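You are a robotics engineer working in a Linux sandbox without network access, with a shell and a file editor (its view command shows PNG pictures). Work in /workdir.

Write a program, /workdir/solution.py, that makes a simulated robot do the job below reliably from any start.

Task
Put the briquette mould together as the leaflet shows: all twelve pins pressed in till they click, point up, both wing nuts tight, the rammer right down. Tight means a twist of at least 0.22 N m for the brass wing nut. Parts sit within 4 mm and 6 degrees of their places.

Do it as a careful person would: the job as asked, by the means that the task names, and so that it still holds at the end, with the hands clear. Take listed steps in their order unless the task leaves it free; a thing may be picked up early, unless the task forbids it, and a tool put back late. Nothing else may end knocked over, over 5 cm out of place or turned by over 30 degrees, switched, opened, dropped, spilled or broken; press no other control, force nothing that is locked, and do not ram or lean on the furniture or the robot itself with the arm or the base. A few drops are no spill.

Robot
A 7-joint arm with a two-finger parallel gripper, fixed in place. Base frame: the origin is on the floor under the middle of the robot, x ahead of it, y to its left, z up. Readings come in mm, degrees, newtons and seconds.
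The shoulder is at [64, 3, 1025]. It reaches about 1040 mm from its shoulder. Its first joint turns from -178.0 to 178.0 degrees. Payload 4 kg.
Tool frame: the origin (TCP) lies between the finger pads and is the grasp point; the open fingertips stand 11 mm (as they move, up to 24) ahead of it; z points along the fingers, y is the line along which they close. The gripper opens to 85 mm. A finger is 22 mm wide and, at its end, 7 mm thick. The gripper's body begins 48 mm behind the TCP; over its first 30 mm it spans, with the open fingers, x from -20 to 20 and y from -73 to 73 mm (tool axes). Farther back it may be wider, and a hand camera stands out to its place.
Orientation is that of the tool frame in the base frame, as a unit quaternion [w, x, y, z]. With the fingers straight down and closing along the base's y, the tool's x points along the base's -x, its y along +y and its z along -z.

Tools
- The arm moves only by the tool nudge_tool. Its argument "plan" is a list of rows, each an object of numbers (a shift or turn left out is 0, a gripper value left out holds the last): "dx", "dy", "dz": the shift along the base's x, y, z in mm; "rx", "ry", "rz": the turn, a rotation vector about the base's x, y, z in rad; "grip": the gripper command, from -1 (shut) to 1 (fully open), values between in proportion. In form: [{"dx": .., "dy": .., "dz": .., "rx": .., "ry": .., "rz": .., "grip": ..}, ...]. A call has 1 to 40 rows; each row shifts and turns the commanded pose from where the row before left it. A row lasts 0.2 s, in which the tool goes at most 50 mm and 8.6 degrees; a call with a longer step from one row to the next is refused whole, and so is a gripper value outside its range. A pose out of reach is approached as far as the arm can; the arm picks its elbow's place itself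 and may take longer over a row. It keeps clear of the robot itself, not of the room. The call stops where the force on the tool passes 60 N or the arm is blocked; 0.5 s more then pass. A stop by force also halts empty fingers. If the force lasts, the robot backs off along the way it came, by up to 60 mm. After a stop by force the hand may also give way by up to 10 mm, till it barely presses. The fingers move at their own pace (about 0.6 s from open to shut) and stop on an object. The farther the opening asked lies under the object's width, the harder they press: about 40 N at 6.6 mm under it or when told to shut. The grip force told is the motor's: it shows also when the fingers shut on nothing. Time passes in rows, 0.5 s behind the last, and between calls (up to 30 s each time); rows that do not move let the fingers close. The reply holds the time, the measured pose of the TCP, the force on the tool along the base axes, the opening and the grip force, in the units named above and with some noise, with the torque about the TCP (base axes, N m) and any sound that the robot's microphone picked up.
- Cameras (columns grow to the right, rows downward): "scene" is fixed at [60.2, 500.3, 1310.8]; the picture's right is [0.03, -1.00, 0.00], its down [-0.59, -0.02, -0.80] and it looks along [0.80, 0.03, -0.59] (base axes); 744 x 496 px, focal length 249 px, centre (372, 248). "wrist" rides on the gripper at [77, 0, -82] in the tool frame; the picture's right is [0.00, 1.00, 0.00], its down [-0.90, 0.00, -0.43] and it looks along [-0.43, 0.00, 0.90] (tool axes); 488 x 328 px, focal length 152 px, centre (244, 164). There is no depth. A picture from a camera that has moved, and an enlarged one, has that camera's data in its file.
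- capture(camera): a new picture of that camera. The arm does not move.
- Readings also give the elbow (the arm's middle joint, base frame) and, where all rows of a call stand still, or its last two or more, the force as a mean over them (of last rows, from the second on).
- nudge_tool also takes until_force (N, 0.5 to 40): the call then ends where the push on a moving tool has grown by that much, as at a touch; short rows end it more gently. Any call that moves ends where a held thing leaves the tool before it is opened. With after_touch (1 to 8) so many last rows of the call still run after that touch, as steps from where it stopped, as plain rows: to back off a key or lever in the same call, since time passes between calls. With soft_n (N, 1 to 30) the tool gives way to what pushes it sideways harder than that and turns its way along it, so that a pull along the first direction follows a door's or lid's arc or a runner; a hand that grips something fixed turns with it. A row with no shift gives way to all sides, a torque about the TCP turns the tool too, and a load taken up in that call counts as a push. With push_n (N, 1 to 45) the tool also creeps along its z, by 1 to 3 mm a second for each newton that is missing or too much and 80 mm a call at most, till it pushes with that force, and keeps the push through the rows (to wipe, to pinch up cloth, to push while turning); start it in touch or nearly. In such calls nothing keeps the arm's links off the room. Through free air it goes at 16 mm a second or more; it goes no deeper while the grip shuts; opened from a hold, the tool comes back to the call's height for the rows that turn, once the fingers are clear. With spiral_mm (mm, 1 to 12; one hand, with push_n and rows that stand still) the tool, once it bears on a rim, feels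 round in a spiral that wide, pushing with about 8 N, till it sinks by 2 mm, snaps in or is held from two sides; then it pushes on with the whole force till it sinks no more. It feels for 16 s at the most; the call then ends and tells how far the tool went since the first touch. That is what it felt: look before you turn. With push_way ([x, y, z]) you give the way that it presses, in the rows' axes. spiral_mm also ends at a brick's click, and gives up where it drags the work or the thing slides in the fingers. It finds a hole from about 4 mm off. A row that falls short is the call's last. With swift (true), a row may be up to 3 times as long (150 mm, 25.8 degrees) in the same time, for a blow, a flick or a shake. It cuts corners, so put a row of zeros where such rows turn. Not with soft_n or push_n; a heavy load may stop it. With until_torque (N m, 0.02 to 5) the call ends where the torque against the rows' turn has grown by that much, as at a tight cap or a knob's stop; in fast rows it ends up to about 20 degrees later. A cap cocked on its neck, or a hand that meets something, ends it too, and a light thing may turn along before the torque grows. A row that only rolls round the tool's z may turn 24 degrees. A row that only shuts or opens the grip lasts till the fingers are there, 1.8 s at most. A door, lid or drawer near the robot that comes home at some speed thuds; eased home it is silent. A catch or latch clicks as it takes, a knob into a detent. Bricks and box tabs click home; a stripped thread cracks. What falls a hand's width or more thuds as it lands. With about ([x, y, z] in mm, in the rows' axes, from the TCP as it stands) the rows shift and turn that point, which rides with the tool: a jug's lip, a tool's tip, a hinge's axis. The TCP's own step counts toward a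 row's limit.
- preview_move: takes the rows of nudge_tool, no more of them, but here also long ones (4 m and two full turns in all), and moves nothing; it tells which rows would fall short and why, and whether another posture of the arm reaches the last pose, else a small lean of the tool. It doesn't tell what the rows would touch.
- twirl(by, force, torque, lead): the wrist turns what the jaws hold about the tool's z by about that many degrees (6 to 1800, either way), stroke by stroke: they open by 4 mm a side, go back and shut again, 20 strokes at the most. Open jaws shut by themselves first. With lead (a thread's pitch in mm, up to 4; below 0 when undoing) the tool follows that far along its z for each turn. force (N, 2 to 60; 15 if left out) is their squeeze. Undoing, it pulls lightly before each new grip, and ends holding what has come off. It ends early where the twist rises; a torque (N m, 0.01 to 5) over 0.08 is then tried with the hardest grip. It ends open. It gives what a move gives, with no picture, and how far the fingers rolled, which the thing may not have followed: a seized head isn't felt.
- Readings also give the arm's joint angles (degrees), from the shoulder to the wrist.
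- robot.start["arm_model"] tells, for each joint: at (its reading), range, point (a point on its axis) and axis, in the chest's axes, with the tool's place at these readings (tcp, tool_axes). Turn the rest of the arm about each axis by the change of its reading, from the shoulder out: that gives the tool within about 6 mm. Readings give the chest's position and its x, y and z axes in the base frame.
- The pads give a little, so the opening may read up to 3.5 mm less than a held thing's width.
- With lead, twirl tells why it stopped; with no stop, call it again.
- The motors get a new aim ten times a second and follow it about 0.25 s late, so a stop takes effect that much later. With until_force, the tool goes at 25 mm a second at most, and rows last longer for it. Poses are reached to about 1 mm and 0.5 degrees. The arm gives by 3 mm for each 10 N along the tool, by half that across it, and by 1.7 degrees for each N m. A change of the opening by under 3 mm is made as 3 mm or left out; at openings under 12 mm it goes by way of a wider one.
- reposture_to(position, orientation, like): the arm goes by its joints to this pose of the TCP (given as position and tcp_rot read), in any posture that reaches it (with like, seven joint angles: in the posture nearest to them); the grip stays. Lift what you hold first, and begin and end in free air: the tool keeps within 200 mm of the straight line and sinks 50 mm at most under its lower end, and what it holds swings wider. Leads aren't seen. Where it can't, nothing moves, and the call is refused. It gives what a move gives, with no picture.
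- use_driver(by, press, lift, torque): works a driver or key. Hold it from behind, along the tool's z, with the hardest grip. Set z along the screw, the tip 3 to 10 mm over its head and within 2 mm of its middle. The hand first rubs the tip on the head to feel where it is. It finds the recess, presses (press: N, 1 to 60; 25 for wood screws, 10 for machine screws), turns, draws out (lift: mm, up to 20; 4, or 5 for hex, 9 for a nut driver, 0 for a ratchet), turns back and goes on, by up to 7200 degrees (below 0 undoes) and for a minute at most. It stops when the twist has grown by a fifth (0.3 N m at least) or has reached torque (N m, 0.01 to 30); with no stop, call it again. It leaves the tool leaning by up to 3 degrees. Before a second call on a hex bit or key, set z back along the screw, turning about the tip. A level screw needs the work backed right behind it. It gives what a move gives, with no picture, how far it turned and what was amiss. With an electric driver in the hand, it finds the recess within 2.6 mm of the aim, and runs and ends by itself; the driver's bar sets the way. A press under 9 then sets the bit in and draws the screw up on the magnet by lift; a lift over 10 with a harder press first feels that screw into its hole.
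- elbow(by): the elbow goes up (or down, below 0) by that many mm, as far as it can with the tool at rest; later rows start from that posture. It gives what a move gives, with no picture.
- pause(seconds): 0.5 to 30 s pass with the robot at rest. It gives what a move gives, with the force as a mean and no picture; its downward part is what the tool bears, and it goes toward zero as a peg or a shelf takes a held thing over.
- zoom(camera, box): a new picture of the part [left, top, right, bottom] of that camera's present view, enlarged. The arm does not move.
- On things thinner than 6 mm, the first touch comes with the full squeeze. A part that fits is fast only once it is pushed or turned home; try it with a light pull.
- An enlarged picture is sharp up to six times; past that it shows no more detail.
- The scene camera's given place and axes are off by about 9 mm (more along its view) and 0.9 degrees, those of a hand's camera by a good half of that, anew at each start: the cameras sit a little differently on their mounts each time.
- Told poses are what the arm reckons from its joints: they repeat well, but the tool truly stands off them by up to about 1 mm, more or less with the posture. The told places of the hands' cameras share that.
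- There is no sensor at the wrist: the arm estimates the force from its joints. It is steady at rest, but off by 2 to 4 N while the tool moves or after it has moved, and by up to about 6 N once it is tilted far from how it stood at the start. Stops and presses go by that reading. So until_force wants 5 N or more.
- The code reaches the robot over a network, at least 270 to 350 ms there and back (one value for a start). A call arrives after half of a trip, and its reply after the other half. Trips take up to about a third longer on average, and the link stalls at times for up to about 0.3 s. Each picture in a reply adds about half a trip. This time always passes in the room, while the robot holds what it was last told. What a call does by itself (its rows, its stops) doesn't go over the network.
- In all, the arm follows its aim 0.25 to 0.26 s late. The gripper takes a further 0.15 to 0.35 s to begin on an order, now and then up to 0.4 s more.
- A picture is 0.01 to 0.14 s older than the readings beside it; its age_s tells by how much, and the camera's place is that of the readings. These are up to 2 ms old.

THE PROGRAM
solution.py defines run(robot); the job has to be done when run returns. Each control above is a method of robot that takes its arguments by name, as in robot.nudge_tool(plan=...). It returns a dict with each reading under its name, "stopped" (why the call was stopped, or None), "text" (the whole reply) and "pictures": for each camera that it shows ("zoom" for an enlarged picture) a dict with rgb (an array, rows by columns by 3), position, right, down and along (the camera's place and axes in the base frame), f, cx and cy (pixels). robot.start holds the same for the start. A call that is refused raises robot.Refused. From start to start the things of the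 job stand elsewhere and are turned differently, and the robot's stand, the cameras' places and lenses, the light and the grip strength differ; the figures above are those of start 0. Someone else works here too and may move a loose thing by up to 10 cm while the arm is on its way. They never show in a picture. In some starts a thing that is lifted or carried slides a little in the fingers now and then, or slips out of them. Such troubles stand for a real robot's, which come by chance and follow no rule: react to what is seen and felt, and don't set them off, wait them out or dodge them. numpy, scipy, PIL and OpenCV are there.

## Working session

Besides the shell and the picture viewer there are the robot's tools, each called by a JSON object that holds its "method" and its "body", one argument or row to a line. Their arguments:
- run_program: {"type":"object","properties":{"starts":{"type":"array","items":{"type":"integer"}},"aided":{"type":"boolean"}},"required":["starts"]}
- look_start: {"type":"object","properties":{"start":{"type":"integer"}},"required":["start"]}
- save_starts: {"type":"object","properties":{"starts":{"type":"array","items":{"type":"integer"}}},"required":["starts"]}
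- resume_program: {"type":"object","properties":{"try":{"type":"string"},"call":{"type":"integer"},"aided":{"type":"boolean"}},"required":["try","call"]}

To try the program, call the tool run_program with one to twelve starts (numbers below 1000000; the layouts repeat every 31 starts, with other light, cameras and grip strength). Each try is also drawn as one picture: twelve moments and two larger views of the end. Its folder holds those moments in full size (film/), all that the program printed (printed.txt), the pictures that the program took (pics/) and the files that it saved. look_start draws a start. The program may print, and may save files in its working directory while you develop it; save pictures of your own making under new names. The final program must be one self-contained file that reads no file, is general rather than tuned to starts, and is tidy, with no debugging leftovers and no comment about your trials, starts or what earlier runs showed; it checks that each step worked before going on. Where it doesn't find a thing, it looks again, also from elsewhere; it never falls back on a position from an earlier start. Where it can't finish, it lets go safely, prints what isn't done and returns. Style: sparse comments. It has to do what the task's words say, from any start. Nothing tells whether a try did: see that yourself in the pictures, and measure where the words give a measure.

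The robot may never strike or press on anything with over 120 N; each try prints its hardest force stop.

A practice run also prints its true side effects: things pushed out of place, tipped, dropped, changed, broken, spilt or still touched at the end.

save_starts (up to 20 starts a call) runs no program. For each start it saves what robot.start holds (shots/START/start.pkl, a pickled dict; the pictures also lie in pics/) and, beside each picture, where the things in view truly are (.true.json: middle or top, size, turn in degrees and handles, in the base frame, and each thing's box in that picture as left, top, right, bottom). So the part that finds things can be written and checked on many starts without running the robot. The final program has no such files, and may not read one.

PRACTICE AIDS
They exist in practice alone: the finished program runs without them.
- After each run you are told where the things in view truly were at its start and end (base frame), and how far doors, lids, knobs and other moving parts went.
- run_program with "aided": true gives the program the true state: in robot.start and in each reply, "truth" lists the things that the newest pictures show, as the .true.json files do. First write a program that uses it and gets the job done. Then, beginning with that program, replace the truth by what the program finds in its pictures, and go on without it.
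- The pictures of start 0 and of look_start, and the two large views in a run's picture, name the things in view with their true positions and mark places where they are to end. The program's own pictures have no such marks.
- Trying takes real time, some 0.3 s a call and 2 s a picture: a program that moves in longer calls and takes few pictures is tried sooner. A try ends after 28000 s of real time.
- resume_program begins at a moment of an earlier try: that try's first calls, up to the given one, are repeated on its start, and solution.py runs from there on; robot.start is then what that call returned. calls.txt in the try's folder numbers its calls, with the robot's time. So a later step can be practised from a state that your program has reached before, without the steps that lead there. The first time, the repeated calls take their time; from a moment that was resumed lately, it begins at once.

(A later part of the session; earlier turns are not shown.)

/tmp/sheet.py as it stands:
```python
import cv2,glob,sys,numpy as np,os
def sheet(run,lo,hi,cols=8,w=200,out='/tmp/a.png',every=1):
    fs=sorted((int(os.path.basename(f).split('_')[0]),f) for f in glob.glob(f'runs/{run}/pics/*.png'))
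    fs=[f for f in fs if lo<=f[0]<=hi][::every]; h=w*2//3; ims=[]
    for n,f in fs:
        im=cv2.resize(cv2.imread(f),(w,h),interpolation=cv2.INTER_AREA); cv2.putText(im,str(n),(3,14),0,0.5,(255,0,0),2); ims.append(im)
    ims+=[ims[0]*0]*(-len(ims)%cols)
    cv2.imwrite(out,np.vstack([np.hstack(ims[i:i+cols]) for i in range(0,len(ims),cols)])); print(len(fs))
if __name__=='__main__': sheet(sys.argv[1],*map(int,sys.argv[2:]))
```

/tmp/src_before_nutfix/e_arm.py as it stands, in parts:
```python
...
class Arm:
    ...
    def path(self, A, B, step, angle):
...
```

View /tmp/a.png

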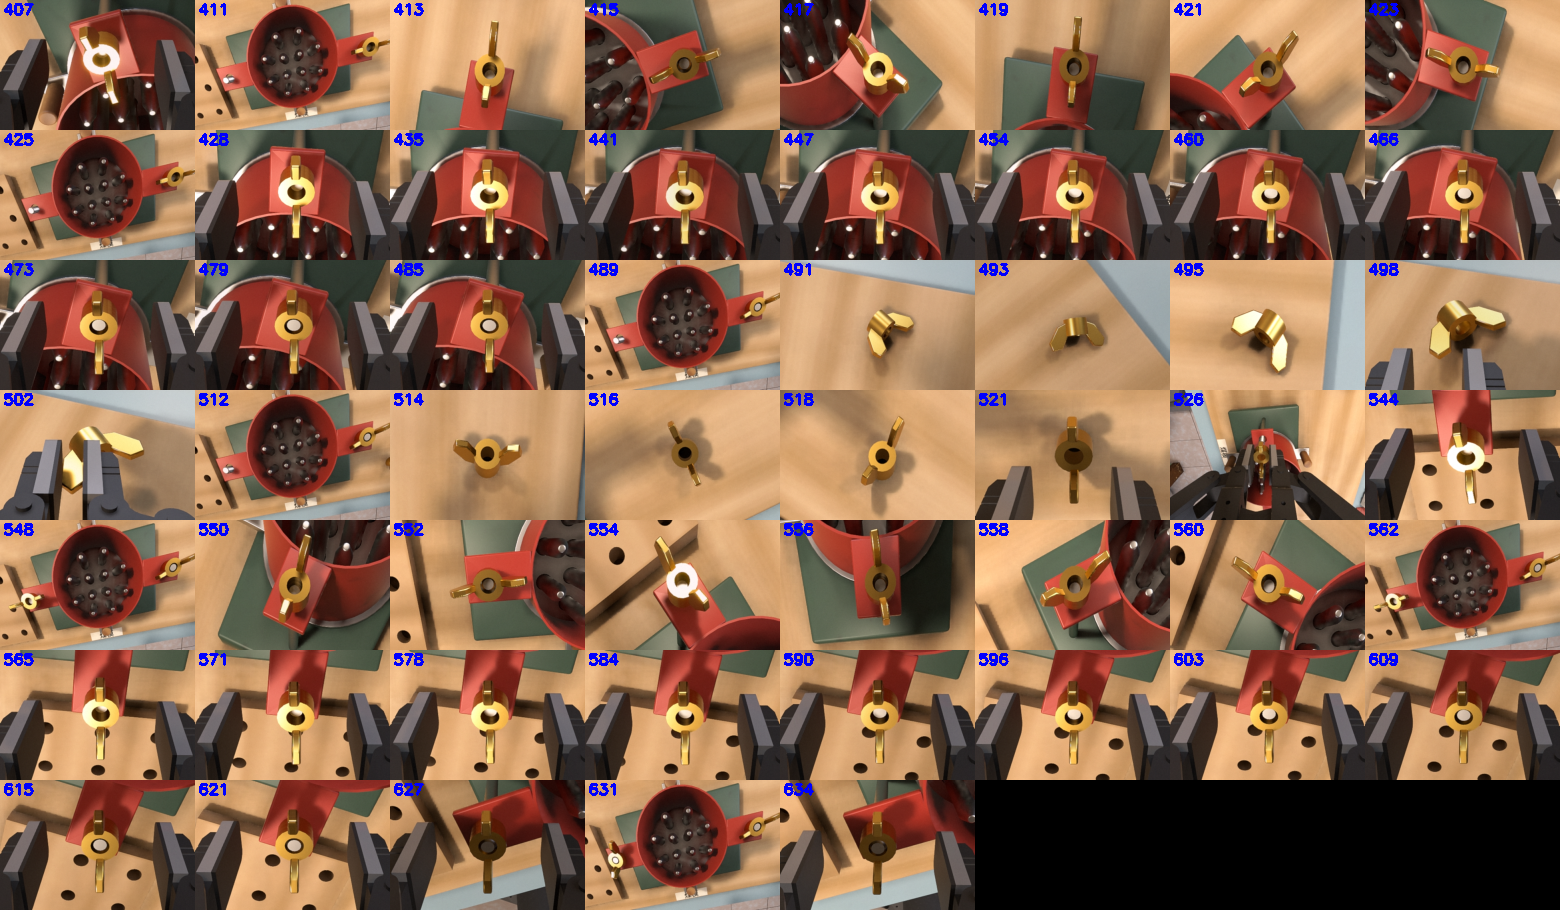

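```bash
cd /workdir; python - <<'E'
import cv2,glob,os,numpy as np
ims=[]
for s in range(112,124):
    fs=sorted((int(os.path.basename(f).split('_')[0]),f) for f in glob.glob(f'runs/050_start{s}/pics/*.png'))
    # last overview before the rammer and the last picture
    best=None
    for n,f in fs[::-1][2:14]:
        im=cv2.imread(f); hsv=cv2.cvtColor(im,cv2.COLOR_BGR2HSV)
        h,w=im.shape[:2]
        c=im[h//3:2*h//3, 2*w//5:3*w//5].mean()
        low=im[int(h*.85):,int(w*.05):int(w*.15)].mean()
        if c<75 and best is None and low>70: best=(n,f)
    n,f=best or fs[-1]
    im=cv2.resize(cv2.imread(f),(400,268),interpolation=cv2.INTER_AREA); cv2.putText(im,f'{s}:{n}',(3,18),0,0.6,(255,0,0),2); ims.append(im)
cv2.imwrite('/tmp/a.png',np.vstack([np.hstack(ims[i:i+4]) for i in range(0,12,4)]))
E
```

```text
(no output)
```

View /tmp/a.png

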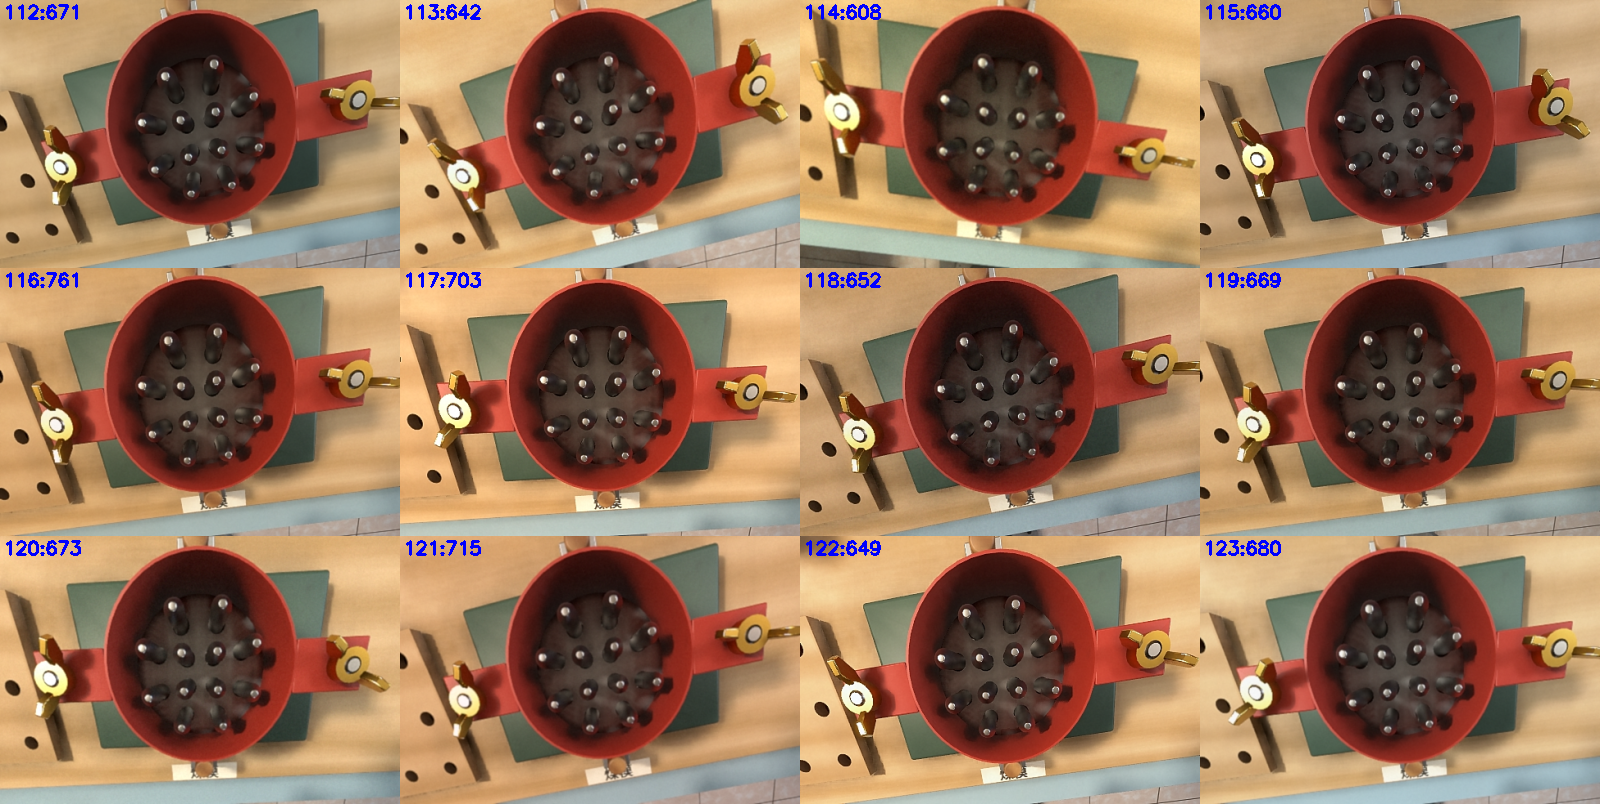

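{"method": "run_program", "body": {
  "starts": [124,125,126,127,128,129,130,131,132,133,134,135],
  "aided": false
}}

```text
start 124: the program ran to its end; ended at 1529 s after 698 calls; force stops 0; side effects: none; picture: runs/051_start124/film.png
truly, at the start (base frame, mm): briquette lifter middle [725.0, 237.0, 767.0], turned -45.0 degrees; mould barrel middle [924.0, 195.0, 784.0], turned -51.0 degrees; coal rammer middle [517.0, 704.0, 805.0], turned -73.0 degrees; core pin middle [322.0, 562.0, 789.0], turned -45.0 degrees; core pin middle [353.0, 531.0, 789.0], turned -45.0 degrees; core pin middle [384.0, 500.0, 789.0], turned -45.0 degrees; core pin middle [415.0, 469.0, 789.0], turned -45.0 degrees; core pin middle [357.0, 598.0, 789.0], turned -45.0 degrees; core pin middle [388.0, 567.0, 789.0], turned -45.0 degrees; core pin middle [419.0, 535.0, 789.0], turned -45.0 degrees; core pin middle [450.0, 504.0, 789.0], turned -45.0 degrees; core pin middle [392.0, 633.0, 789.0], turned -45.0 degrees; core pin middle [423.0, 602.0, 789.0], turned -45.0 degrees; core pin middle [454.0, 571.0, 789.0], turned -45.0 degrees; core pin middle [486.0, 540.0, 789.0], turned -45.0 degrees; brass wing nut middle [751.0, 35.0, 746.0], turned 120.0 degrees
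truly, at the end (base frame, mm): briquette lifter middle [573.0, 390.0, 787.0], turned -45.0 degrees; mould barrel middle [573.0, 390.0, 809.0], turned -46.0 degrees; coal rammer middle [573.0, 390.0, 830.0], turned -136.0 degrees; core pin middle [587.0, 356.0, 793.0], turned -53.0 degrees; core pin middle [587.0, 424.0, 793.0], turned -42.0 degrees; core pin middle [558.0, 390.0, 793.0], turned -45.0 degrees; core pin middle [588.0, 390.0, 793.0], turned -45.0 degrees; core pin middle [559.0, 356.0, 794.0], turned -38.0 degrees; core pin middle [607.0, 376.0, 793.0], turned -41.0 degrees; core pin middle [573.0, 375.0, 793.0], turned -45.0 degrees; core pin middle [573.0, 405.0, 793.0], turned -46.0 degrees; core pin middle [539.0, 404.0, 793.0], turned -126.0 degrees; core pin middle [559.0, 424.0, 793.0], turned -78.0 degrees; core pin middle [607.0, 404.0, 794.0], turned -48.0 degrees; brass wing nut middle [516.0, 447.0, 858.0], turned -162.0 degrees; brass wing nut middle [629.0, 333.0, 858.0], turned 120.0 degrees
Trying again: the pin 11 slipped from the fingers.
Trying again: the pin 10 slipped from the fingers.
Trying again: the lifter slipped from the fingers.
Trying again: the nut 0 slipped from the fingers.
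Trying again: the nut 1 slipped from the fingers.
The mould is assembled.

start 125: the program ran to its end; ended at 1335 s after 599 calls; force stops 0; side effects: none; picture: runs/051_start125/film.png
truly, at the start (base frame, mm): briquette lifter middle [654.0, 166.0, 767.0], turned -45.0 degrees; mould barrel middle [890.0, 89.0, 784.0], turned -36.0 degrees; coal rammer middle [498.0, 612.0, 805.0], turned -151.0 degrees; core pin middle [251.0, 492.0, 789.0], turned -45.0 degrees; core pin middle [282.0, 460.0, 789.0], turned -45.0 degrees; core pin middle [313.0, 429.0, 789.0], turned -45.0 degrees; core pin middle [344.0, 398.0, 789.0], turned -45.0 degrees; core pin middle [286.0, 527.0, 789.0], turned -45.0 degrees; core pin middle [317.0, 496.0, 789.0], turned -45.0 degrees; core pin middle [348.0, 465.0, 789.0], turned -45.0 degrees; core pin middle [380.0, 434.0, 789.0], turned -45.0 degrees; core pin middle [322.0, 562.0, 789.0], turned -45.0 degrees; core pin middle [353.0, 531.0, 789.0], turned -45.0 degrees; core pin middle [384.0, 500.0, 789.0], turned -45.0 degrees; core pin middle [415.0, 469.0, 789.0], turned -45.0 degrees; brass wing nut middle [674.0, -3.0, 755.0], turned 19.0 degrees
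truly, at the end (base frame, mm): briquette lifter middle [501.0, 318.0, 787.0], turned -45.0 degrees; mould barrel middle [502.0, 318.0, 809.0], turned -46.0 degrees; coal rammer middle [502.0, 318.0, 830.0], turned -135.0 degrees; core pin middle [516.0, 285.0, 793.0], turned -48.0 degrees; core pin middle [516.0, 352.0, 794.0], turned -41.0 degrees; core pin middle [487.0, 319.0, 793.0], turned -45.0 degrees; core pin middle [517.0, 319.0, 793.0], turned -45.0 degrees; core pin middle [488.0, 285.0, 794.0], turned -41.0 degrees; core pin middle [488.0, 352.0, 794.0], turned -48.0 degrees; core pin middle [502.0, 303.0, 794.0], turned -46.0 degrees; core pin middle [502.0, 334.0, 793.0], turned -46.0 degrees; core pin middle [468.0, 305.0, 794.0], turned -49.0 degrees; core pin middle [468.0, 333.0, 793.0], turned -41.0 degrees; core pin middle [536.0, 305.0, 793.0], turned -42.0 degrees; core pin middle [536.0, 332.0, 793.0], turned -48.0 degrees; brass wing nut middle [446.0, 375.0, 858.0], turned -147.0 degrees
The mould is assembled.

start 126: the program ran to its end; ended at 1702 s after 731 calls; force stops 0; side effects: none; picture: runs/051_start126/film.png
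truly, at the start (base frame, mm): briquette lifter middle [654.0, 237.0, 767.0], turned -45.0 degrees; mould barrel middle [848.0, 248.0, 784.0], turned -45.0 degrees; coal rammer middle [443.0, 639.0, 805.0], turned -110.0 degrees; core pin middle [251.0, 562.0, 789.0], turned -45.0 degrees; core pin middle [282.0, 531.0, 789.0], turned -45.0 degrees; core pin middle [313.0, 500.0, 789.0], turned -45.0 degrees; core pin middle [344.0, 469.0, 789.0], turned -45.0 degrees; core pin middle [286.0, 598.0, 789.0], turned -45.0 degrees; core pin middle [317.0, 567.0, 789.0], turned -45.0 degrees; core pin middle [348.0, 535.0, 789.0], turned -45.0 degrees; core pin middle [380.0, 504.0, 789.0], turned -45.0 degrees; core pin middle [321.0, 633.0, 789.0], turned -45.0 degrees; core pin middle [353.0, 602.0, 789.0], turned -45.0 degrees; core pin middle [384.0, 571.0, 789.0], turned -45.0 degrees; core pin middle [415.0, 540.0, 789.0], turned -45.0 degrees; brass wing nut middle [733.0, 89.0, 755.0], turned 106.0 degrees
truly, at the end (base frame, mm): briquette lifter middle [502.0, 390.0, 787.0], turned -45.0 degrees; mould barrel middle [503.0, 390.0, 809.0], turned -46.0 degrees; coal rammer middle [502.0, 389.0, 830.0], turned -135.0 degrees; core pin middle [516.0, 356.0, 793.0], turned -47.0 degrees; core pin middle [516.0, 423.0, 793.0], turned -44.0 degrees; core pin middle [487.0, 390.0, 793.0], turned -46.0 degrees; core pin middle [518.0, 390.0, 793.0], turned -45.0 degrees; core pin middle [488.0, 356.0, 793.0], turned -43.0 degrees; core pin middle [489.0, 424.0, 793.0], turned -47.0 degrees; core pin middle [536.0, 404.0, 793.0], turned -47.0 degrees; core pin middle [502.0, 405.0, 793.0], turned -45.0 degrees; core pin middle [469.0, 376.0, 794.0], turned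 -48.0 degrees; core pin middle [469.0, 404.0, 793.0], turned -43.0 degrees; core pin middle [536.0, 376.0, 793.0], turned -44.0 degrees; core pin middle [502.0, 375.0, 793.0], turned -45.0 degrees; brass wing nut middle [559.0, 333.0, 858.0], turned -56.0 degrees
Trying again: the nut 0 slipped from the fingers.
Trying again: the nut 0 slipped from the fingers.
Trying again: the nut 0 slipped from the fingers.
The mould is assembled.

start 127: the program ran to its end; ended at 1494 s after 653 calls; force stops 0; side effects: none; picture: runs/051_start127/film.png
truly, at the start (base frame, mm): briquette lifter middle [654.0, 166.0, 767.0], turned -45.0 degrees; mould barrel middle [864.0, 130.0, 784.0], turned 128.0 degrees; coal rammer middle [495.0, 573.0, 805.0], turned 14.0 degrees; core pin middle [251.0, 491.0, 789.0], turned -45.0 degrees; core pin middle [282.0, 460.0, 789.0], turned -45.0 degrees; core pin middle [313.0, 429.0, 789.0], turned -45.0 degrees; core pin middle [344.0, 398.0, 789.0], turned -45.0 degrees; core pin middle [286.0, 527.0, 789.0], turned -45.0 degrees; core pin middle [317.0, 496.0, 789.0], turned -45.0 degrees; core pin middle [349.0, 465.0, 789.0], turned -45.0 degrees; core pin middle [380.0, 433.0, 789.0], turned -45.0 degrees; core pin middle [322.0, 562.0, 789.0], turned -45.0 degrees; core pin middle [353.0, 531.0, 789.0], turned -45.0 degrees; core pin middle [384.0, 500.0, 789.0], turned -45.0 degrees; core pin middle [415.0, 469.0, 789.0], turned -45.0 degrees; brass wing nut middle [777.0, -25.0, 755.0], turned -134.0 degrees
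truly, at the end (base frame, mm): briquette lifter middle [502.0, 317.0, 787.0], turned -45.0 degrees; mould barrel middle [502.0, 317.0, 809.0], turned 134.0 degrees; coal rammer middle [502.0, 317.0, 830.0], turned -45.0 degrees; core pin middle [516.0, 284.0, 793.0], turned -53.0 degrees; core pin middle [516.0, 351.0, 793.0], turned -42.0 degrees; core pin middle [487.0, 318.0, 794.0], turned -45.0 degrees; core pin middle [517.0, 318.0, 793.0], turned -45.0 degrees; core pin middle [488.0, 284.0, 794.0], turned -41.0 degrees; core pin middle [488.0, 352.0, 793.0], turned -49.0 degrees; core pin middle [502.0, 303.0, 794.0], turned -46.0 degrees; core pin middle [502.0, 333.0, 793.0], turned -45.0 degrees; core pin middle [468.0, 304.0, 794.0], turned -52.0 degrees; core pin middle [469.0, 332.0, 794.0], turned -41.0 degrees; core pin middle [536.0, 304.0, 793.0], turned -41.0 degrees; core pin middle [536.0, 332.0, 793.0], turned -49.0 degrees; brass wing nut middle [559.0, 261.0, 858.0], turned -99.0 degrees
Trying again: the pin 9 slipped from the fingers.
Trying again: the nut 0 slipped from the fingers.
The mould is assembled.

start 128: the program ran to its end; ended at 1318 s after 589 calls; force stops 0; side effects: none; picture: runs/051_start128/film.png
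truly, at the start (base frame, mm): briquette lifter middle [548.0, 272.0, 767.0], turned -45.0 degrees; mould barrel middle [807.0, 235.0, 784.0], turned -60.0 degrees; coal rammer middle [333.0, 678.0, 805.0], turned -63.0 degrees; core pin middle [145.0, 598.0, 789.0], turned -45.0 degrees; core pin middle [176.0, 566.0, 789.0], turned -45.0 degrees; core pin middle [207.0, 535.0, 789.0], turned -45.0 degrees; core pin middle [238.0, 504.0, 789.0], turned -45.0 degrees; core pin middle [180.0, 633.0, 789.0], turned -45.0 degrees; core pin middle [211.0, 602.0, 789.0], turned -45.0 degrees; core pin middle [242.0, 571.0, 789.0], turned -45.0 degrees; core pin middle [273.0, 540.0, 789.0], turned -45.0 degrees; core pin middle [215.0, 668.0, 789.0], turned -45.0 degrees; core pin middle [247.0, 637.0, 789.0], turned -45.0 degrees; core pin middle [278.0, 606.0, 789.0], turned -45.0 degrees; core pin middle [309.0, 575.0, 789.0], turned -45.0 degrees; brass wing nut middle [566.0, 68.0, 743.0], turned 102.0 degrees
truly, at the end (base frame, mm): briquette lifter middle [397.0, 425.0, 787.0], turned 135.0 degrees; mould barrel middle [396.0, 424.0, 809.0], turned 135.0 degrees; coal rammer middle [396.0, 423.0, 830.0], turned -45.0 degrees; core pin middle [410.0, 391.0, 793.0], turned -49.0 degrees; core pin middle [410.0, 458.0, 794.0], turned -41.0 degrees; core pin middle [381.0, 424.0, 794.0], turned -45.0 degrees; core pin middle [411.0, 424.0, 793.0], turned -45.0 degrees; core pin middle [382.0, 391.0, 794.0], turned -41.0 degrees; core pin middle [382.0, 458.0, 793.0], turned -49.0 degrees; core pin middle [430.0, 438.0, 793.0], turned -48.0 degrees; core pin middle [396.0, 439.0, 793.0], turned -45.0 degrees; core pin middle [362.0, 410.0, 793.0], turned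 -48.0 degrees; core pin middle [362.0, 438.0, 793.0], turned -42.0 degrees; core pin middle [430.0, 410.0, 793.0], turned -42.0 degrees; core pin middle [396.0, 409.0, 794.0], turned -45.0 degrees; brass wing nut middle [340.0, 481.0, 858.0], turned 52.0 degrees
The mould is assembled.

start 129: the program ran to its end; ended at 1425 s after 628 calls; force stops 0; side effects: none; picture: runs/051_start129/film.png
truly, at the start (base frame, mm): briquette lifter middle [689.0, 272.0, 767.0], turned -45.0 degrees; mould barrel middle [926.0, 188.0, 784.0], turned 51.0 degrees; coal rammer middle [505.0, 673.0, 805.0], turned 163.0 degrees; core pin middle [286.0, 598.0, 789.0], turned -45.0 degrees; core pin middle [317.0, 566.0, 789.0], turned -45.0 degrees; core pin middle [349.0, 535.0, 789.0], turned -45.0 degrees; core pin middle [380.0, 504.0, 789.0], turned -45.0 degrees; core pin middle [322.0, 633.0, 789.0], turned -45.0 degrees; core pin middle [353.0, 602.0, 789.0], turned -45.0 degrees; core pin middle [384.0, 571.0, 789.0], turned -45.0 degrees; core pin middle [415.0, 540.0, 789.0], turned -45.0 degrees; core pin middle [357.0, 668.0, 789.0], turned -45.0 degrees; core pin middle [388.0, 637.0, 789.0], turned -45.0 degrees; core pin middle [419.0, 606.0, 789.0], turned -45.0 degrees; core pin middle [450.0, 575.0, 789.0], turned -45.0 degrees; brass wing nut middle [770.0, 121.0, 755.0], turned 13.0 degrees
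truly, at the end (base frame, mm): briquette lifter middle [537.0, 424.0, 787.0], turned -45.0 degrees; mould barrel middle [537.0, 424.0, 809.0], turned -46.0 degrees; coal rammer middle [536.0, 424.0, 830.0], turned 135.0 degrees; core pin middle [551.0, 390.0, 793.0], turned -49.0 degrees; core pin middle [551.0, 458.0, 793.0], turned -41.0 degrees; core pin middle [522.0, 424.0, 793.0], turned -45.0 degrees; core pin middle [552.0, 424.0, 793.0], turned -45.0 degrees; core pin middle [523.0, 390.0, 794.0], turned -40.0 degrees; core pin middle [523.0, 458.0, 793.0], turned -49.0 degrees; core pin middle [537.0, 409.0, 793.0], turned -46.0 degrees; core pin middle [537.0, 439.0, 794.0], turned -46.0 degrees; core pin middle [503.0, 438.0, 793.0], turned -129.0 degrees; core pin middle [571.0, 410.0, 793.0], turned -127.0 degrees; core pin middle [571.0, 438.0, 793.0], turned 11.0 degrees; brass wing nut middle [593.0, 367.0, 858.0], turned 124.0 degrees; brass wing nut middle [481.0, 481.0, 858.0], turned 18.0 degrees
The mould is assembled.

start 130: the program ran to its end; ended at 1314 s after 588 calls; force stops 0; side effects: none; picture: runs/051_start130/film.png
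truly, at the start (base frame, mm): briquette lifter middle [548.0, 205.0, 767.0], turned -138.0 degrees; mould barrel middle [791.0, 230.0, 784.0], turned -146.0 degrees; coal rammer middle [389.0, 659.0, 805.0], turned -9.0 degrees; core pin middle [180.0, 562.0, 789.0], turned -45.0 degrees; core pin middle [211.0, 531.0, 789.0], turned -45.0 degrees; core pin middle [242.0, 500.0, 789.0], turned -45.0 degrees; core pin middle [273.0, 469.0, 789.0], turned -45.0 degrees; core pin middle [215.0, 598.0, 789.0], turned -45.0 degrees; core pin middle [247.0, 566.0, 789.0], turned -45.0 degrees; core pin middle [278.0, 535.0, 789.0], turned -45.0 degrees; core pin middle [309.0, 504.0, 789.0], turned -45.0 degrees; core pin middle [251.0, 633.0, 789.0], turned -45.0 degrees; core pin middle [282.0, 602.0, 789.0], turned -45.0 degrees; core pin middle [313.0, 571.0, 789.0], turned -45.0 degrees; core pin middle [344.0, 540.0, 789.0], turned -45.0 degrees; brass wing nut middle [626.0, 83.0, 755.0], turned -157.0 degrees
truly, at the end (base frame, mm): briquette lifter middle [430.0, 389.0, 787.0], turned -45.0 degrees; mould barrel middle [430.0, 389.0, 809.0], turned -45.0 degrees; coal rammer middle [430.0, 389.0, 830.0], turned -45.0 degrees; core pin middle [444.0, 355.0, 793.0], turned -47.0 degrees; core pin middle [445.0, 423.0, 793.0], turned -43.0 degrees; core pin middle [415.0, 389.0, 793.0], turned -46.0 degrees; core pin middle [446.0, 389.0, 793.0], turned -45.0 degrees; core pin middle [416.0, 356.0, 794.0], turned -42.0 degrees; core pin middle [417.0, 423.0, 793.0], turned -47.0 degrees; core pin middle [464.0, 403.0, 793.0], turned -47.0 degrees; core pin middle [431.0, 404.0, 793.0], turned -45.0 degrees; core pin middle [397.0, 375.0, 793.0], turned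 -48.0 degrees; core pin middle [397.0, 403.0, 793.0], turned -44.0 degrees; core pin middle [464.0, 375.0, 793.0], turned -43.0 degrees; core pin middle [431.0, 374.0, 794.0], turned -46.0 degrees; brass wing nut middle [487.0, 332.0, 858.0], turned 88.0 degrees
The mould is assembled.

start 131: the program ran to its end; ended at 1398 s after 637 calls; force stops 0; side effects: none; picture: runs/051_start131/film.png
truly, at the start (base frame, mm): briquette lifter middle [689.0, 202.0, 767.0], turned -45.0 degrees; mould barrel middle [946.0, 167.0, 784.0], turned 155.0 degrees; coal rammer middle [507.0, 651.0, 805.0], turned 73.0 degrees; core pin middle [286.0, 527.0, 789.0], turned -45.0 degrees; core pin middle [317.0, 496.0, 789.0], turned -45.0 degrees; core pin middle [348.0, 465.0, 789.0], turned -45.0 degrees; core pin middle [380.0, 434.0, 789.0], turned -45.0 degrees; core pin middle [322.0, 562.0, 789.0], turned -45.0 degrees; core pin middle [353.0, 531.0, 789.0], turned -45.0 degrees; core pin middle [384.0, 500.0, 789.0], turned -45.0 degrees; core pin middle [415.0, 469.0, 789.0], turned -45.0 degrees; core pin middle [357.0, 598.0, 789.0], turned -45.0 degrees; core pin middle [388.0, 567.0, 789.0], turned -45.0 degrees; core pin middle [419.0, 535.0, 789.0], turned -45.0 degrees; core pin middle [450.0, 504.0, 789.0], turned -45.0 degrees; brass wing nut middle [787.0, 53.0, 755.0], turned 131.0 degrees
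truly, at the end (base frame, mm): briquette lifter middle [537.0, 354.0, 787.0], turned -45.0 degrees; mould barrel middle [537.0, 354.0, 809.0], turned 134.0 degrees; coal rammer middle [536.0, 353.0, 830.0], turned 45.0 degrees; core pin middle [551.0, 320.0, 793.0], turned -46.0 degrees; core pin middle [551.0, 388.0, 793.0], turned -43.0 degrees; core pin middle [522.0, 354.0, 794.0], turned -45.0 degrees; core pin middle [552.0, 354.0, 793.0], turned -45.0 degrees; core pin middle [523.0, 320.0, 794.0], turned -42.0 degrees; core pin middle [523.0, 388.0, 793.0], turned -47.0 degrees; core pin middle [537.0, 339.0, 794.0], turned -45.0 degrees; core pin middle [537.0, 369.0, 793.0], turned -46.0 degrees; core pin middle [503.0, 340.0, 793.0], turned -48.0 degrees; core pin middle [503.0, 368.0, 793.0], turned -43.0 degrees; core pin middle [571.0, 340.0, 793.0], turned -44.0 degrees; core pin middle [571.0, 368.0, 793.0], turned -47.0 degrees; brass wing nut middle [593.0, 297.0, 858.0], turned -61.0 degrees
The mould is assembled.

start 132: the program ran to its end; ended at 1570 s after 696 calls; force stops 0; side effects: none; picture: runs/051_start132/film.png
truly, at the start (base frame, mm): briquette lifter middle [738.0, 184.0, 767.0], turned 34.0 degrees; mould barrel middle [1020.0, 149.0, 784.0], turned -38.0 degrees; coal rammer middle [602.0, 626.0, 805.0], turned -96.0 degrees; core pin middle [357.0, 527.0, 789.0], turned -45.0 degrees; core pin middle [388.0, 496.0, 789.0], turned -45.0 degrees; core pin middle [419.0, 465.0, 789.0], turned -45.0 degrees; core pin middle [450.0, 433.0, 789.0], turned -45.0 degrees; core pin middle [392.0, 562.0, 789.0], turned -45.0 degrees; core pin middle [424.0, 531.0, 789.0], turned -45.0 degrees;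 core pin middle [455.0, 500.0, 789.0], turned -45.0 degrees; core pin middle [486.0, 469.0, 789.0], turned -45.0 degrees; core pin middle [428.0, 598.0, 789.0], turned -45.0 degrees; core pin middle [459.0, 566.0, 789.0], turned -45.0 degrees; core pin middle [490.0, 535.0, 789.0], turned -45.0 degrees; core pin middle [521.0, 504.0, 789.0], turned -45.0 degrees; brass wing nut middle [811.0, -12.0, 745.0], turned 112.0 degrees
truly, at the end (base frame, mm): briquette lifter middle [609.0, 353.0, 787.0], turned -45.0 degrees; mould barrel middle [609.0, 354.0, 809.0], turned -45.0 degrees; coal rammer middle [608.0, 354.0, 830.0], turned -135.0 degrees; core pin middle [623.0, 320.0, 793.0], turned -46.0 degrees; core pin middle [643.0, 368.0, 793.0], turned -46.0 degrees; core pin middle [594.0, 354.0, 793.0], turned -45.0 degrees; core pin middle [624.0, 354.0, 793.0], turned -45.0 degrees; core pin middle [595.0, 320.0, 794.0], turned -44.0 degrees; core pin middle [643.0, 340.0, 793.0], turned -44.0 degrees; core pin middle [609.0, 339.0, 793.0], turned -45.0 degrees; core pin middle [609.0, 369.0, 793.0], turned -45.0 degrees; core pin middle [575.0, 340.0, 794.0], turned -81.0 degrees; core pin middle [575.0, 368.0, 793.0], turned -45.0 degrees; core pin middle [595.0, 388.0, 793.0], turned -47.0 degrees; core pin middle [623.0, 387.0, 793.0], turned -44.0 degrees; brass wing nut middle [665.0, 297.0, 858.0], turned -64.0 degrees
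The mould is assembled.

start 133: the program ran to its end; ended at 1327 s after 604 calls; force stops 0; side effects: none; picture: runs/051_start133/film.png
truly, at the start (base frame, mm): briquette lifter middle [654.0, 237.0, 767.0], turned -45.0 degrees; mould barrel middle [849.0, 247.0, 784.0], turned -45.0 degrees; coal rammer middle [449.0, 685.0, 805.0], turned -121.0 degrees; core pin middle [251.0, 562.0, 789.0], turned -45.0 degrees; core pin middle [282.0, 531.0, 789.0], turned -45.0 degrees; core pin middle [313.0, 500.0, 789.0], turned -45.0 degrees; core pin middle [344.0, 469.0, 789.0], turned -45.0 degrees; core pin middle [286.0, 598.0, 789.0], turned -45.0 degrees; core pin middle [317.0, 566.0, 789.0], turned -45.0 degrees; core pin middle [349.0, 535.0, 789.0], turned -45.0 degrees; core pin middle [380.0, 504.0, 789.0], turned -45.0 degrees; core pin middle [322.0, 633.0, 789.0], turned -45.0 degrees; core pin middle [353.0, 602.0, 789.0], turned -45.0 degrees; core pin middle [384.0, 571.0, 789.0], turned -45.0 degrees; core pin middle [415.0, 540.0, 789.0], turned -45.0 degrees; brass wing nut middle [665.0, 31.0, 743.0], turned 98.0 degrees
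truly, at the end (base frame, mm): briquette lifter middle [501.0, 388.0, 787.0], turned -45.0 degrees; mould barrel middle [502.0, 389.0, 809.0], turned -46.0 degrees; coal rammer middle [502.0, 388.0, 830.0], turned -135.0 degrees; core pin middle [516.0, 355.0, 793.0], turned -48.0 degrees; core pin middle [516.0, 423.0, 794.0], turned -42.0 degrees; core pin middle [487.0, 389.0, 794.0], turned -45.0 degrees; core pin middle [517.0, 389.0, 793.0], turned -45.0 degrees; core pin middle [488.0, 355.0, 793.0], turned -41.0 degrees; core pin middle [488.0, 423.0, 793.0], turned -48.0 degrees; core pin middle [536.0, 403.0, 793.0], turned -48.0 degrees; core pin middle [502.0, 404.0, 793.0], turned -45.0 degrees; core pin middle [468.0, 375.0, 793.0], turned -49.0 degrees; core pin middle [468.0, 403.0, 793.0], turned -41.0 degrees; core pin middle [535.0, 375.0, 793.0], turned -42.0 degrees; core pin middle [502.0, 374.0, 793.0], turned -45.0 degrees; brass wing nut middle [558.0, 332.0, 858.0], turned -57.0 degrees
The mould is assembled.

start 134: the program ran to its end; ended at 1460 s after 660 calls; force stops 0; side effects: none; picture: runs/051_start134/film.png
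truly, at the start (base frame, mm): briquette lifter middle [689.0, 202.0, 767.0], turned -45.0 degrees; mould barrel middle [918.0, 187.0, 784.0], turned -36.0 degrees; coal rammer middle [455.0, 641.0, 805.0], turned -171.0 degrees; core pin middle [286.0, 527.0, 789.0], turned -45.0 degrees; core pin middle [317.0, 496.0, 789.0], turned -45.0 degrees; core pin middle [349.0, 465.0, 789.0], turned -45.0 degrees; core pin middle [380.0, 433.0, 789.0], turned -45.0 degrees; core pin middle [322.0, 562.0, 789.0], turned -45.0 degrees; core pin middle [353.0, 531.0, 789.0], turned -45.0 degrees; core pin middle [384.0, 500.0, 789.0], turned -45.0 degrees; core pin middle [415.0, 469.0, 789.0], turned -45.0 degrees; core pin middle [357.0, 598.0, 789.0], turned -45.0 degrees; core pin middle [388.0, 566.0, 789.0], turned -45.0 degrees; core pin middle [419.0, 535.0, 789.0], turned -45.0 degrees; core pin middle [450.0, 504.0, 789.0], turned -45.0 degrees; brass wing nut middle [691.0, 17.0, 743.0], turned 161.0 degrees
truly, at the end (base frame, mm): briquette lifter middle [537.0, 354.0, 787.0], turned -45.0 degrees; mould barrel middle [538.0, 354.0, 809.0], turned -46.0 degrees; coal rammer middle [537.0, 354.0, 830.0], turned 135.0 degrees; core pin middle [551.0, 320.0, 793.0], turned -48.0 degrees; core pin middle [552.0, 388.0, 793.0], turned -43.0 degrees; core pin middle [522.0, 354.0, 793.0], turned -45.0 degrees; core pin middle [553.0, 354.0, 793.0], turned -45.0 degrees; core pin middle [523.0, 321.0, 793.0], turned -42.0 degrees; core pin middle [524.0, 388.0, 793.0], turned -48.0 degrees; core pin middle [537.0, 339.0, 793.0], turned -45.0 degrees; core pin middle [538.0, 369.0, 793.0], turned -45.0 degrees; core pin middle [504.0, 340.0, 793.0], turned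 -49.0 degrees; core pin middle [504.0, 368.0, 793.0], turned -41.0 degrees; core pin middle [571.0, 340.0, 793.0], turned -42.0 degrees; core pin middle [571.0, 368.0, 793.0], turned -48.0 degrees; brass wing nut middle [481.0, 411.0, 858.0], turned 11.0 degrees
The mould is assembled.

start 135: the program ran to its end; ended at 1348 s after 603 calls; force stops 0; side effects: none; picture: runs/051_start135/film.png
truly, at the start (base frame, mm): briquette lifter middle [595.0, 182.0, 767.0], turned 58.0 degrees; mould barrel middle [861.0, 206.0, 784.0], turned -39.0 degrees; coal rammer middle [389.0, 646.0, 805.0], turned 146.0 degrees; core pin middle [216.0, 527.0, 789.0], turned -45.0 degrees; core pin middle [247.0, 496.0, 789.0], turned -45.0 degrees; core pin middle [278.0, 465.0, 789.0], turned -45.0 degrees; core pin middle [309.0, 433.0, 789.0], turned -45.0 degrees; core pin middle [251.0, 562.0, 789.0], turned -45.0 degrees; core pin middle [282.0, 531.0, 789.0], turned -45.0 degrees; core pin middle [313.0, 500.0, 789.0], turned -45.0 degrees; core pin middle [344.0, 469.0, 789.0], turned -45.0 degrees; core pin middle [286.0, 598.0, 789.0], turned -45.0 degrees; core pin middle [317.0, 566.0, 789.0], turned -45.0 degrees; core pin middle [349.0, 535.0, 789.0], turned -45.0 degrees; core pin middle [380.0, 504.0, 789.0], turned -45.0 degrees; brass wing nut middle [665.0, 28.0, 755.0], turned 151.0 degrees
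truly, at the end (base frame, mm): briquette lifter middle [468.0, 354.0, 787.0], turned -45.0 degrees; mould barrel middle [468.0, 355.0, 809.0], turned -45.0 degrees; coal rammer middle [467.0, 353.0, 830.0], turned 135.0 degrees; core pin middle [481.0, 320.0, 794.0], turned -48.0 degrees; core pin middle [482.0, 387.0, 794.0], turned -43.0 degrees; core pin middle [452.0, 354.0, 794.0], turned -45.0 degrees; core pin middle [483.0, 354.0, 793.0], turned -45.0 degrees; core pin middle [453.0, 320.0, 794.0], turned -42.0 degrees; core pin middle [454.0, 387.0, 793.0], turned -49.0 degrees; core pin middle [501.0, 367.0, 793.0], turned -46.0 degrees; core pin middle [468.0, 369.0, 793.0], turned -46.0 degrees; core pin middle [434.0, 340.0, 793.0], turned -47.0 degrees; core pin middle [434.0, 368.0, 793.0], turned -43.0 degrees; core pin middle [501.0, 339.0, 793.0], turned -42.0 degrees; core pin middle [467.0, 338.0, 794.0], turned -46.0 degrees; brass wing nut middle [411.0, 411.0, 858.0], turned -132.0 degrees
The mould is assembled.
```

```bash
cd /workdir; cat > /tmp/ends.py <<'E'
import cv2,glob,os,numpy as np,sys
run,lo=sys.argv[1],int(sys.argv[2])
ims=[]
for s in range(lo,lo+12):
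    fs=sorted((int(os.path.basename(f).split('_')[0]),f) for f in glob.glob(f'runs/{run}_start{s}/pics/*.png'))
    best=None
    for n,f in fs[::-1][2:14]:
        im=cv2.imread(f); h,w=im.shape[:2]
        c=im[h//3:2*h//3, 2*w//5:3*w//5].mean()
        low=im[int(h*.85):,int(w*.05):int(w*.15)].mean()
        if c<78 and best is None and low>70: best=(n,f)
    n,f=best or fs[-1]
    im=cv2.resize(cv2.imread(f),(400,268),interpolation=cv2.INTER_AREA); cv2.putText(im,f'{s}:{n}',(3,18),0,0.6,(255,0,0),2); ims.append(im)
cv2.imwrite('/tmp/b.png',np.vstack([np.hstack(ims[i:i+4]) for i in range(0,12,4)]))
E
python /tmp/ends.py 051 124; python /tmp/sheet.py 051_start126 340 520 9 175
```

```text
48
```

View /tmp/b.png

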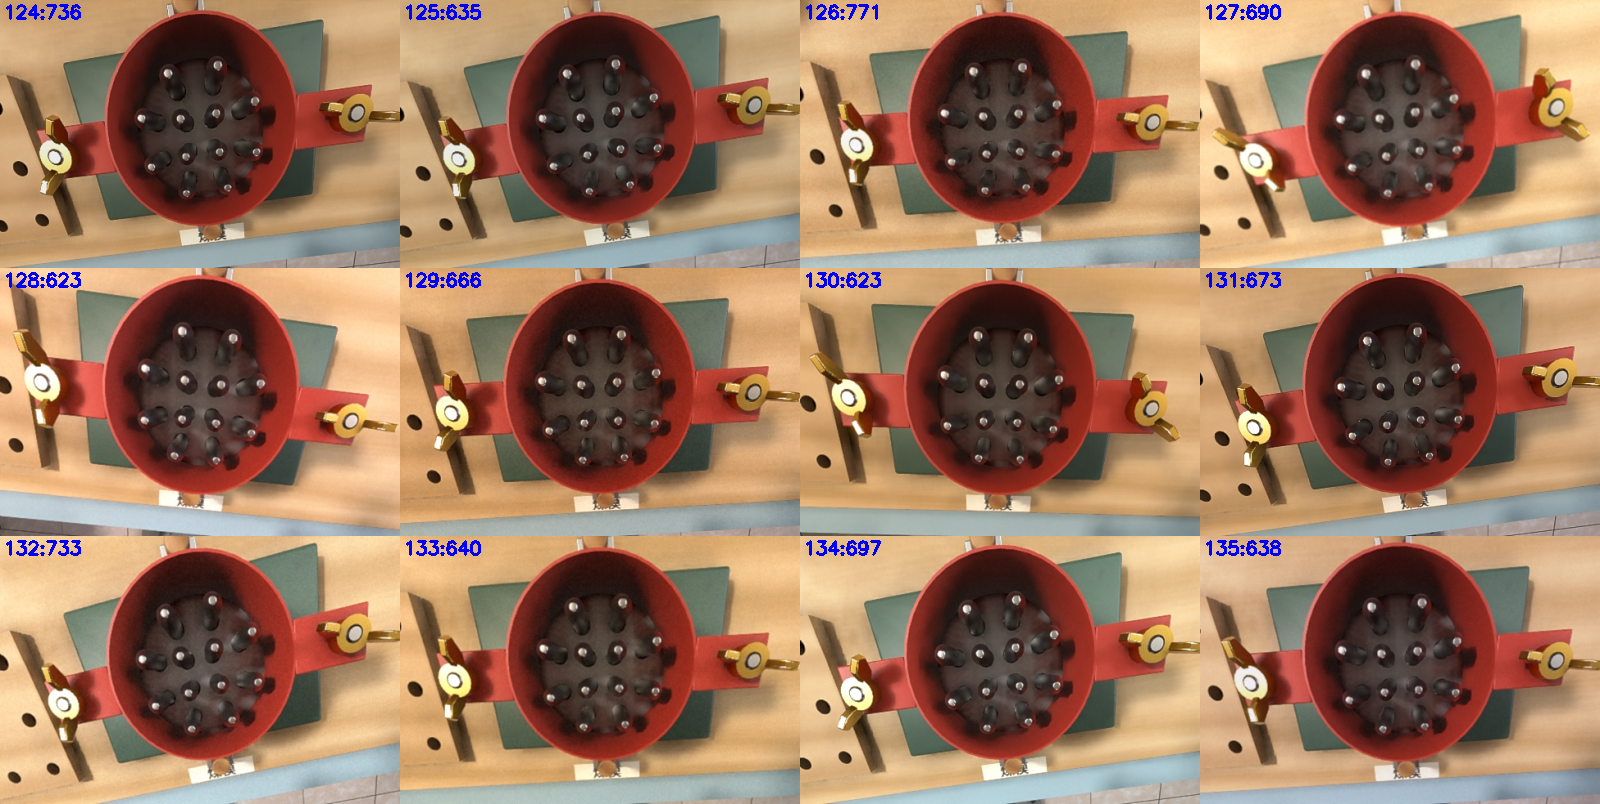

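View /tmp/a.png

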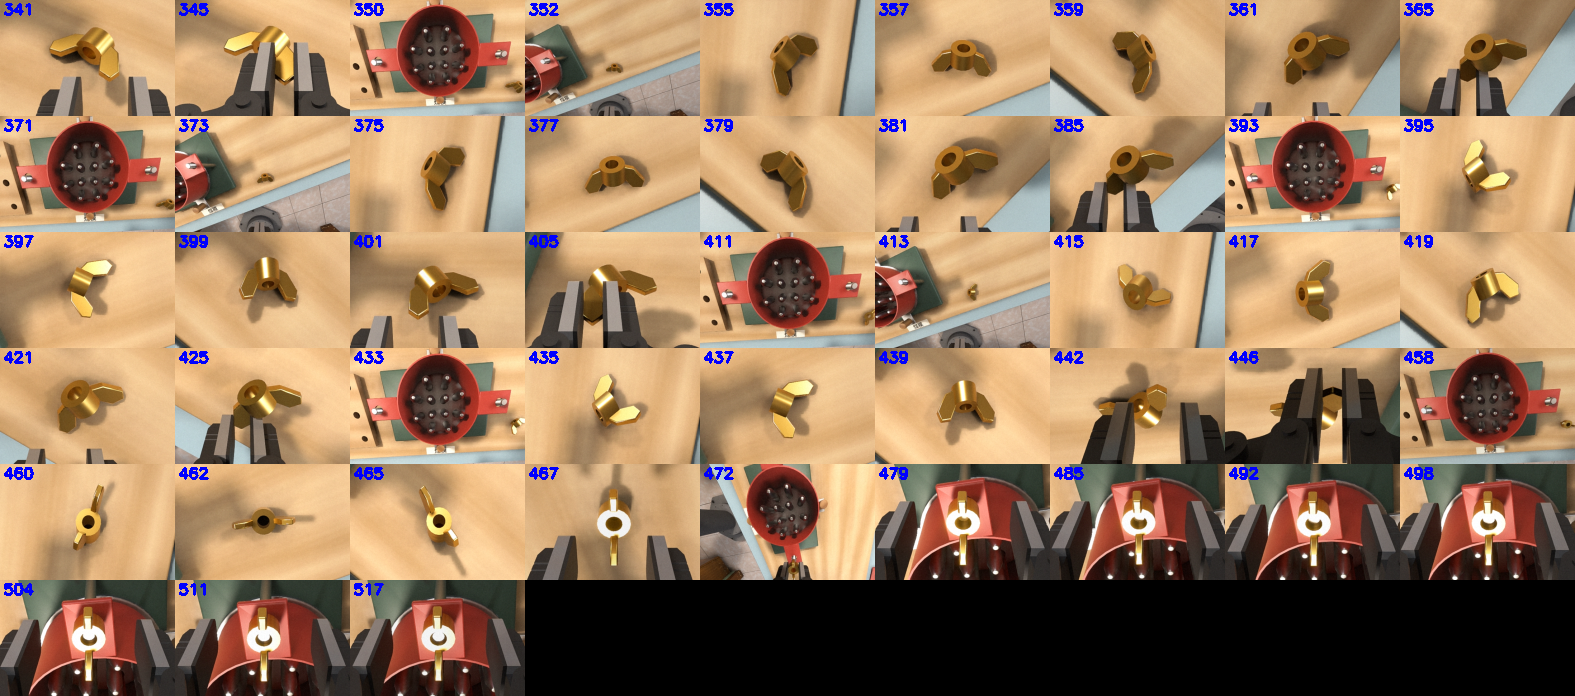

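```bash
cd /workdir; cmp solution.py runs/051_start135/solution.py && cmp solution.py runs/050_start112/solution.py && echo "same as tried"; grep -nE "truth|open\(|pickle|imwrite|imread|np\.(load|save)" solution.py; grep -h "Trying" runs/05[01]_start*/printed.txt | sed -E 's/ [0-9]+ / /' | sort | uniq -c; grep -l slipped runs/05[01]_start*/printed.txt | wc -l
```

```text
same as tried
      2 Trying again: a wing nut was not seen on its stud.
      1 Trying again: the barrel slipped from the fingers.
      1 Trying again: the lifter slipped from the fingers.
      7 Trying again: the nut slipped from the fingers.
      7 Trying again: the pin slipped from the fingers.
8
```

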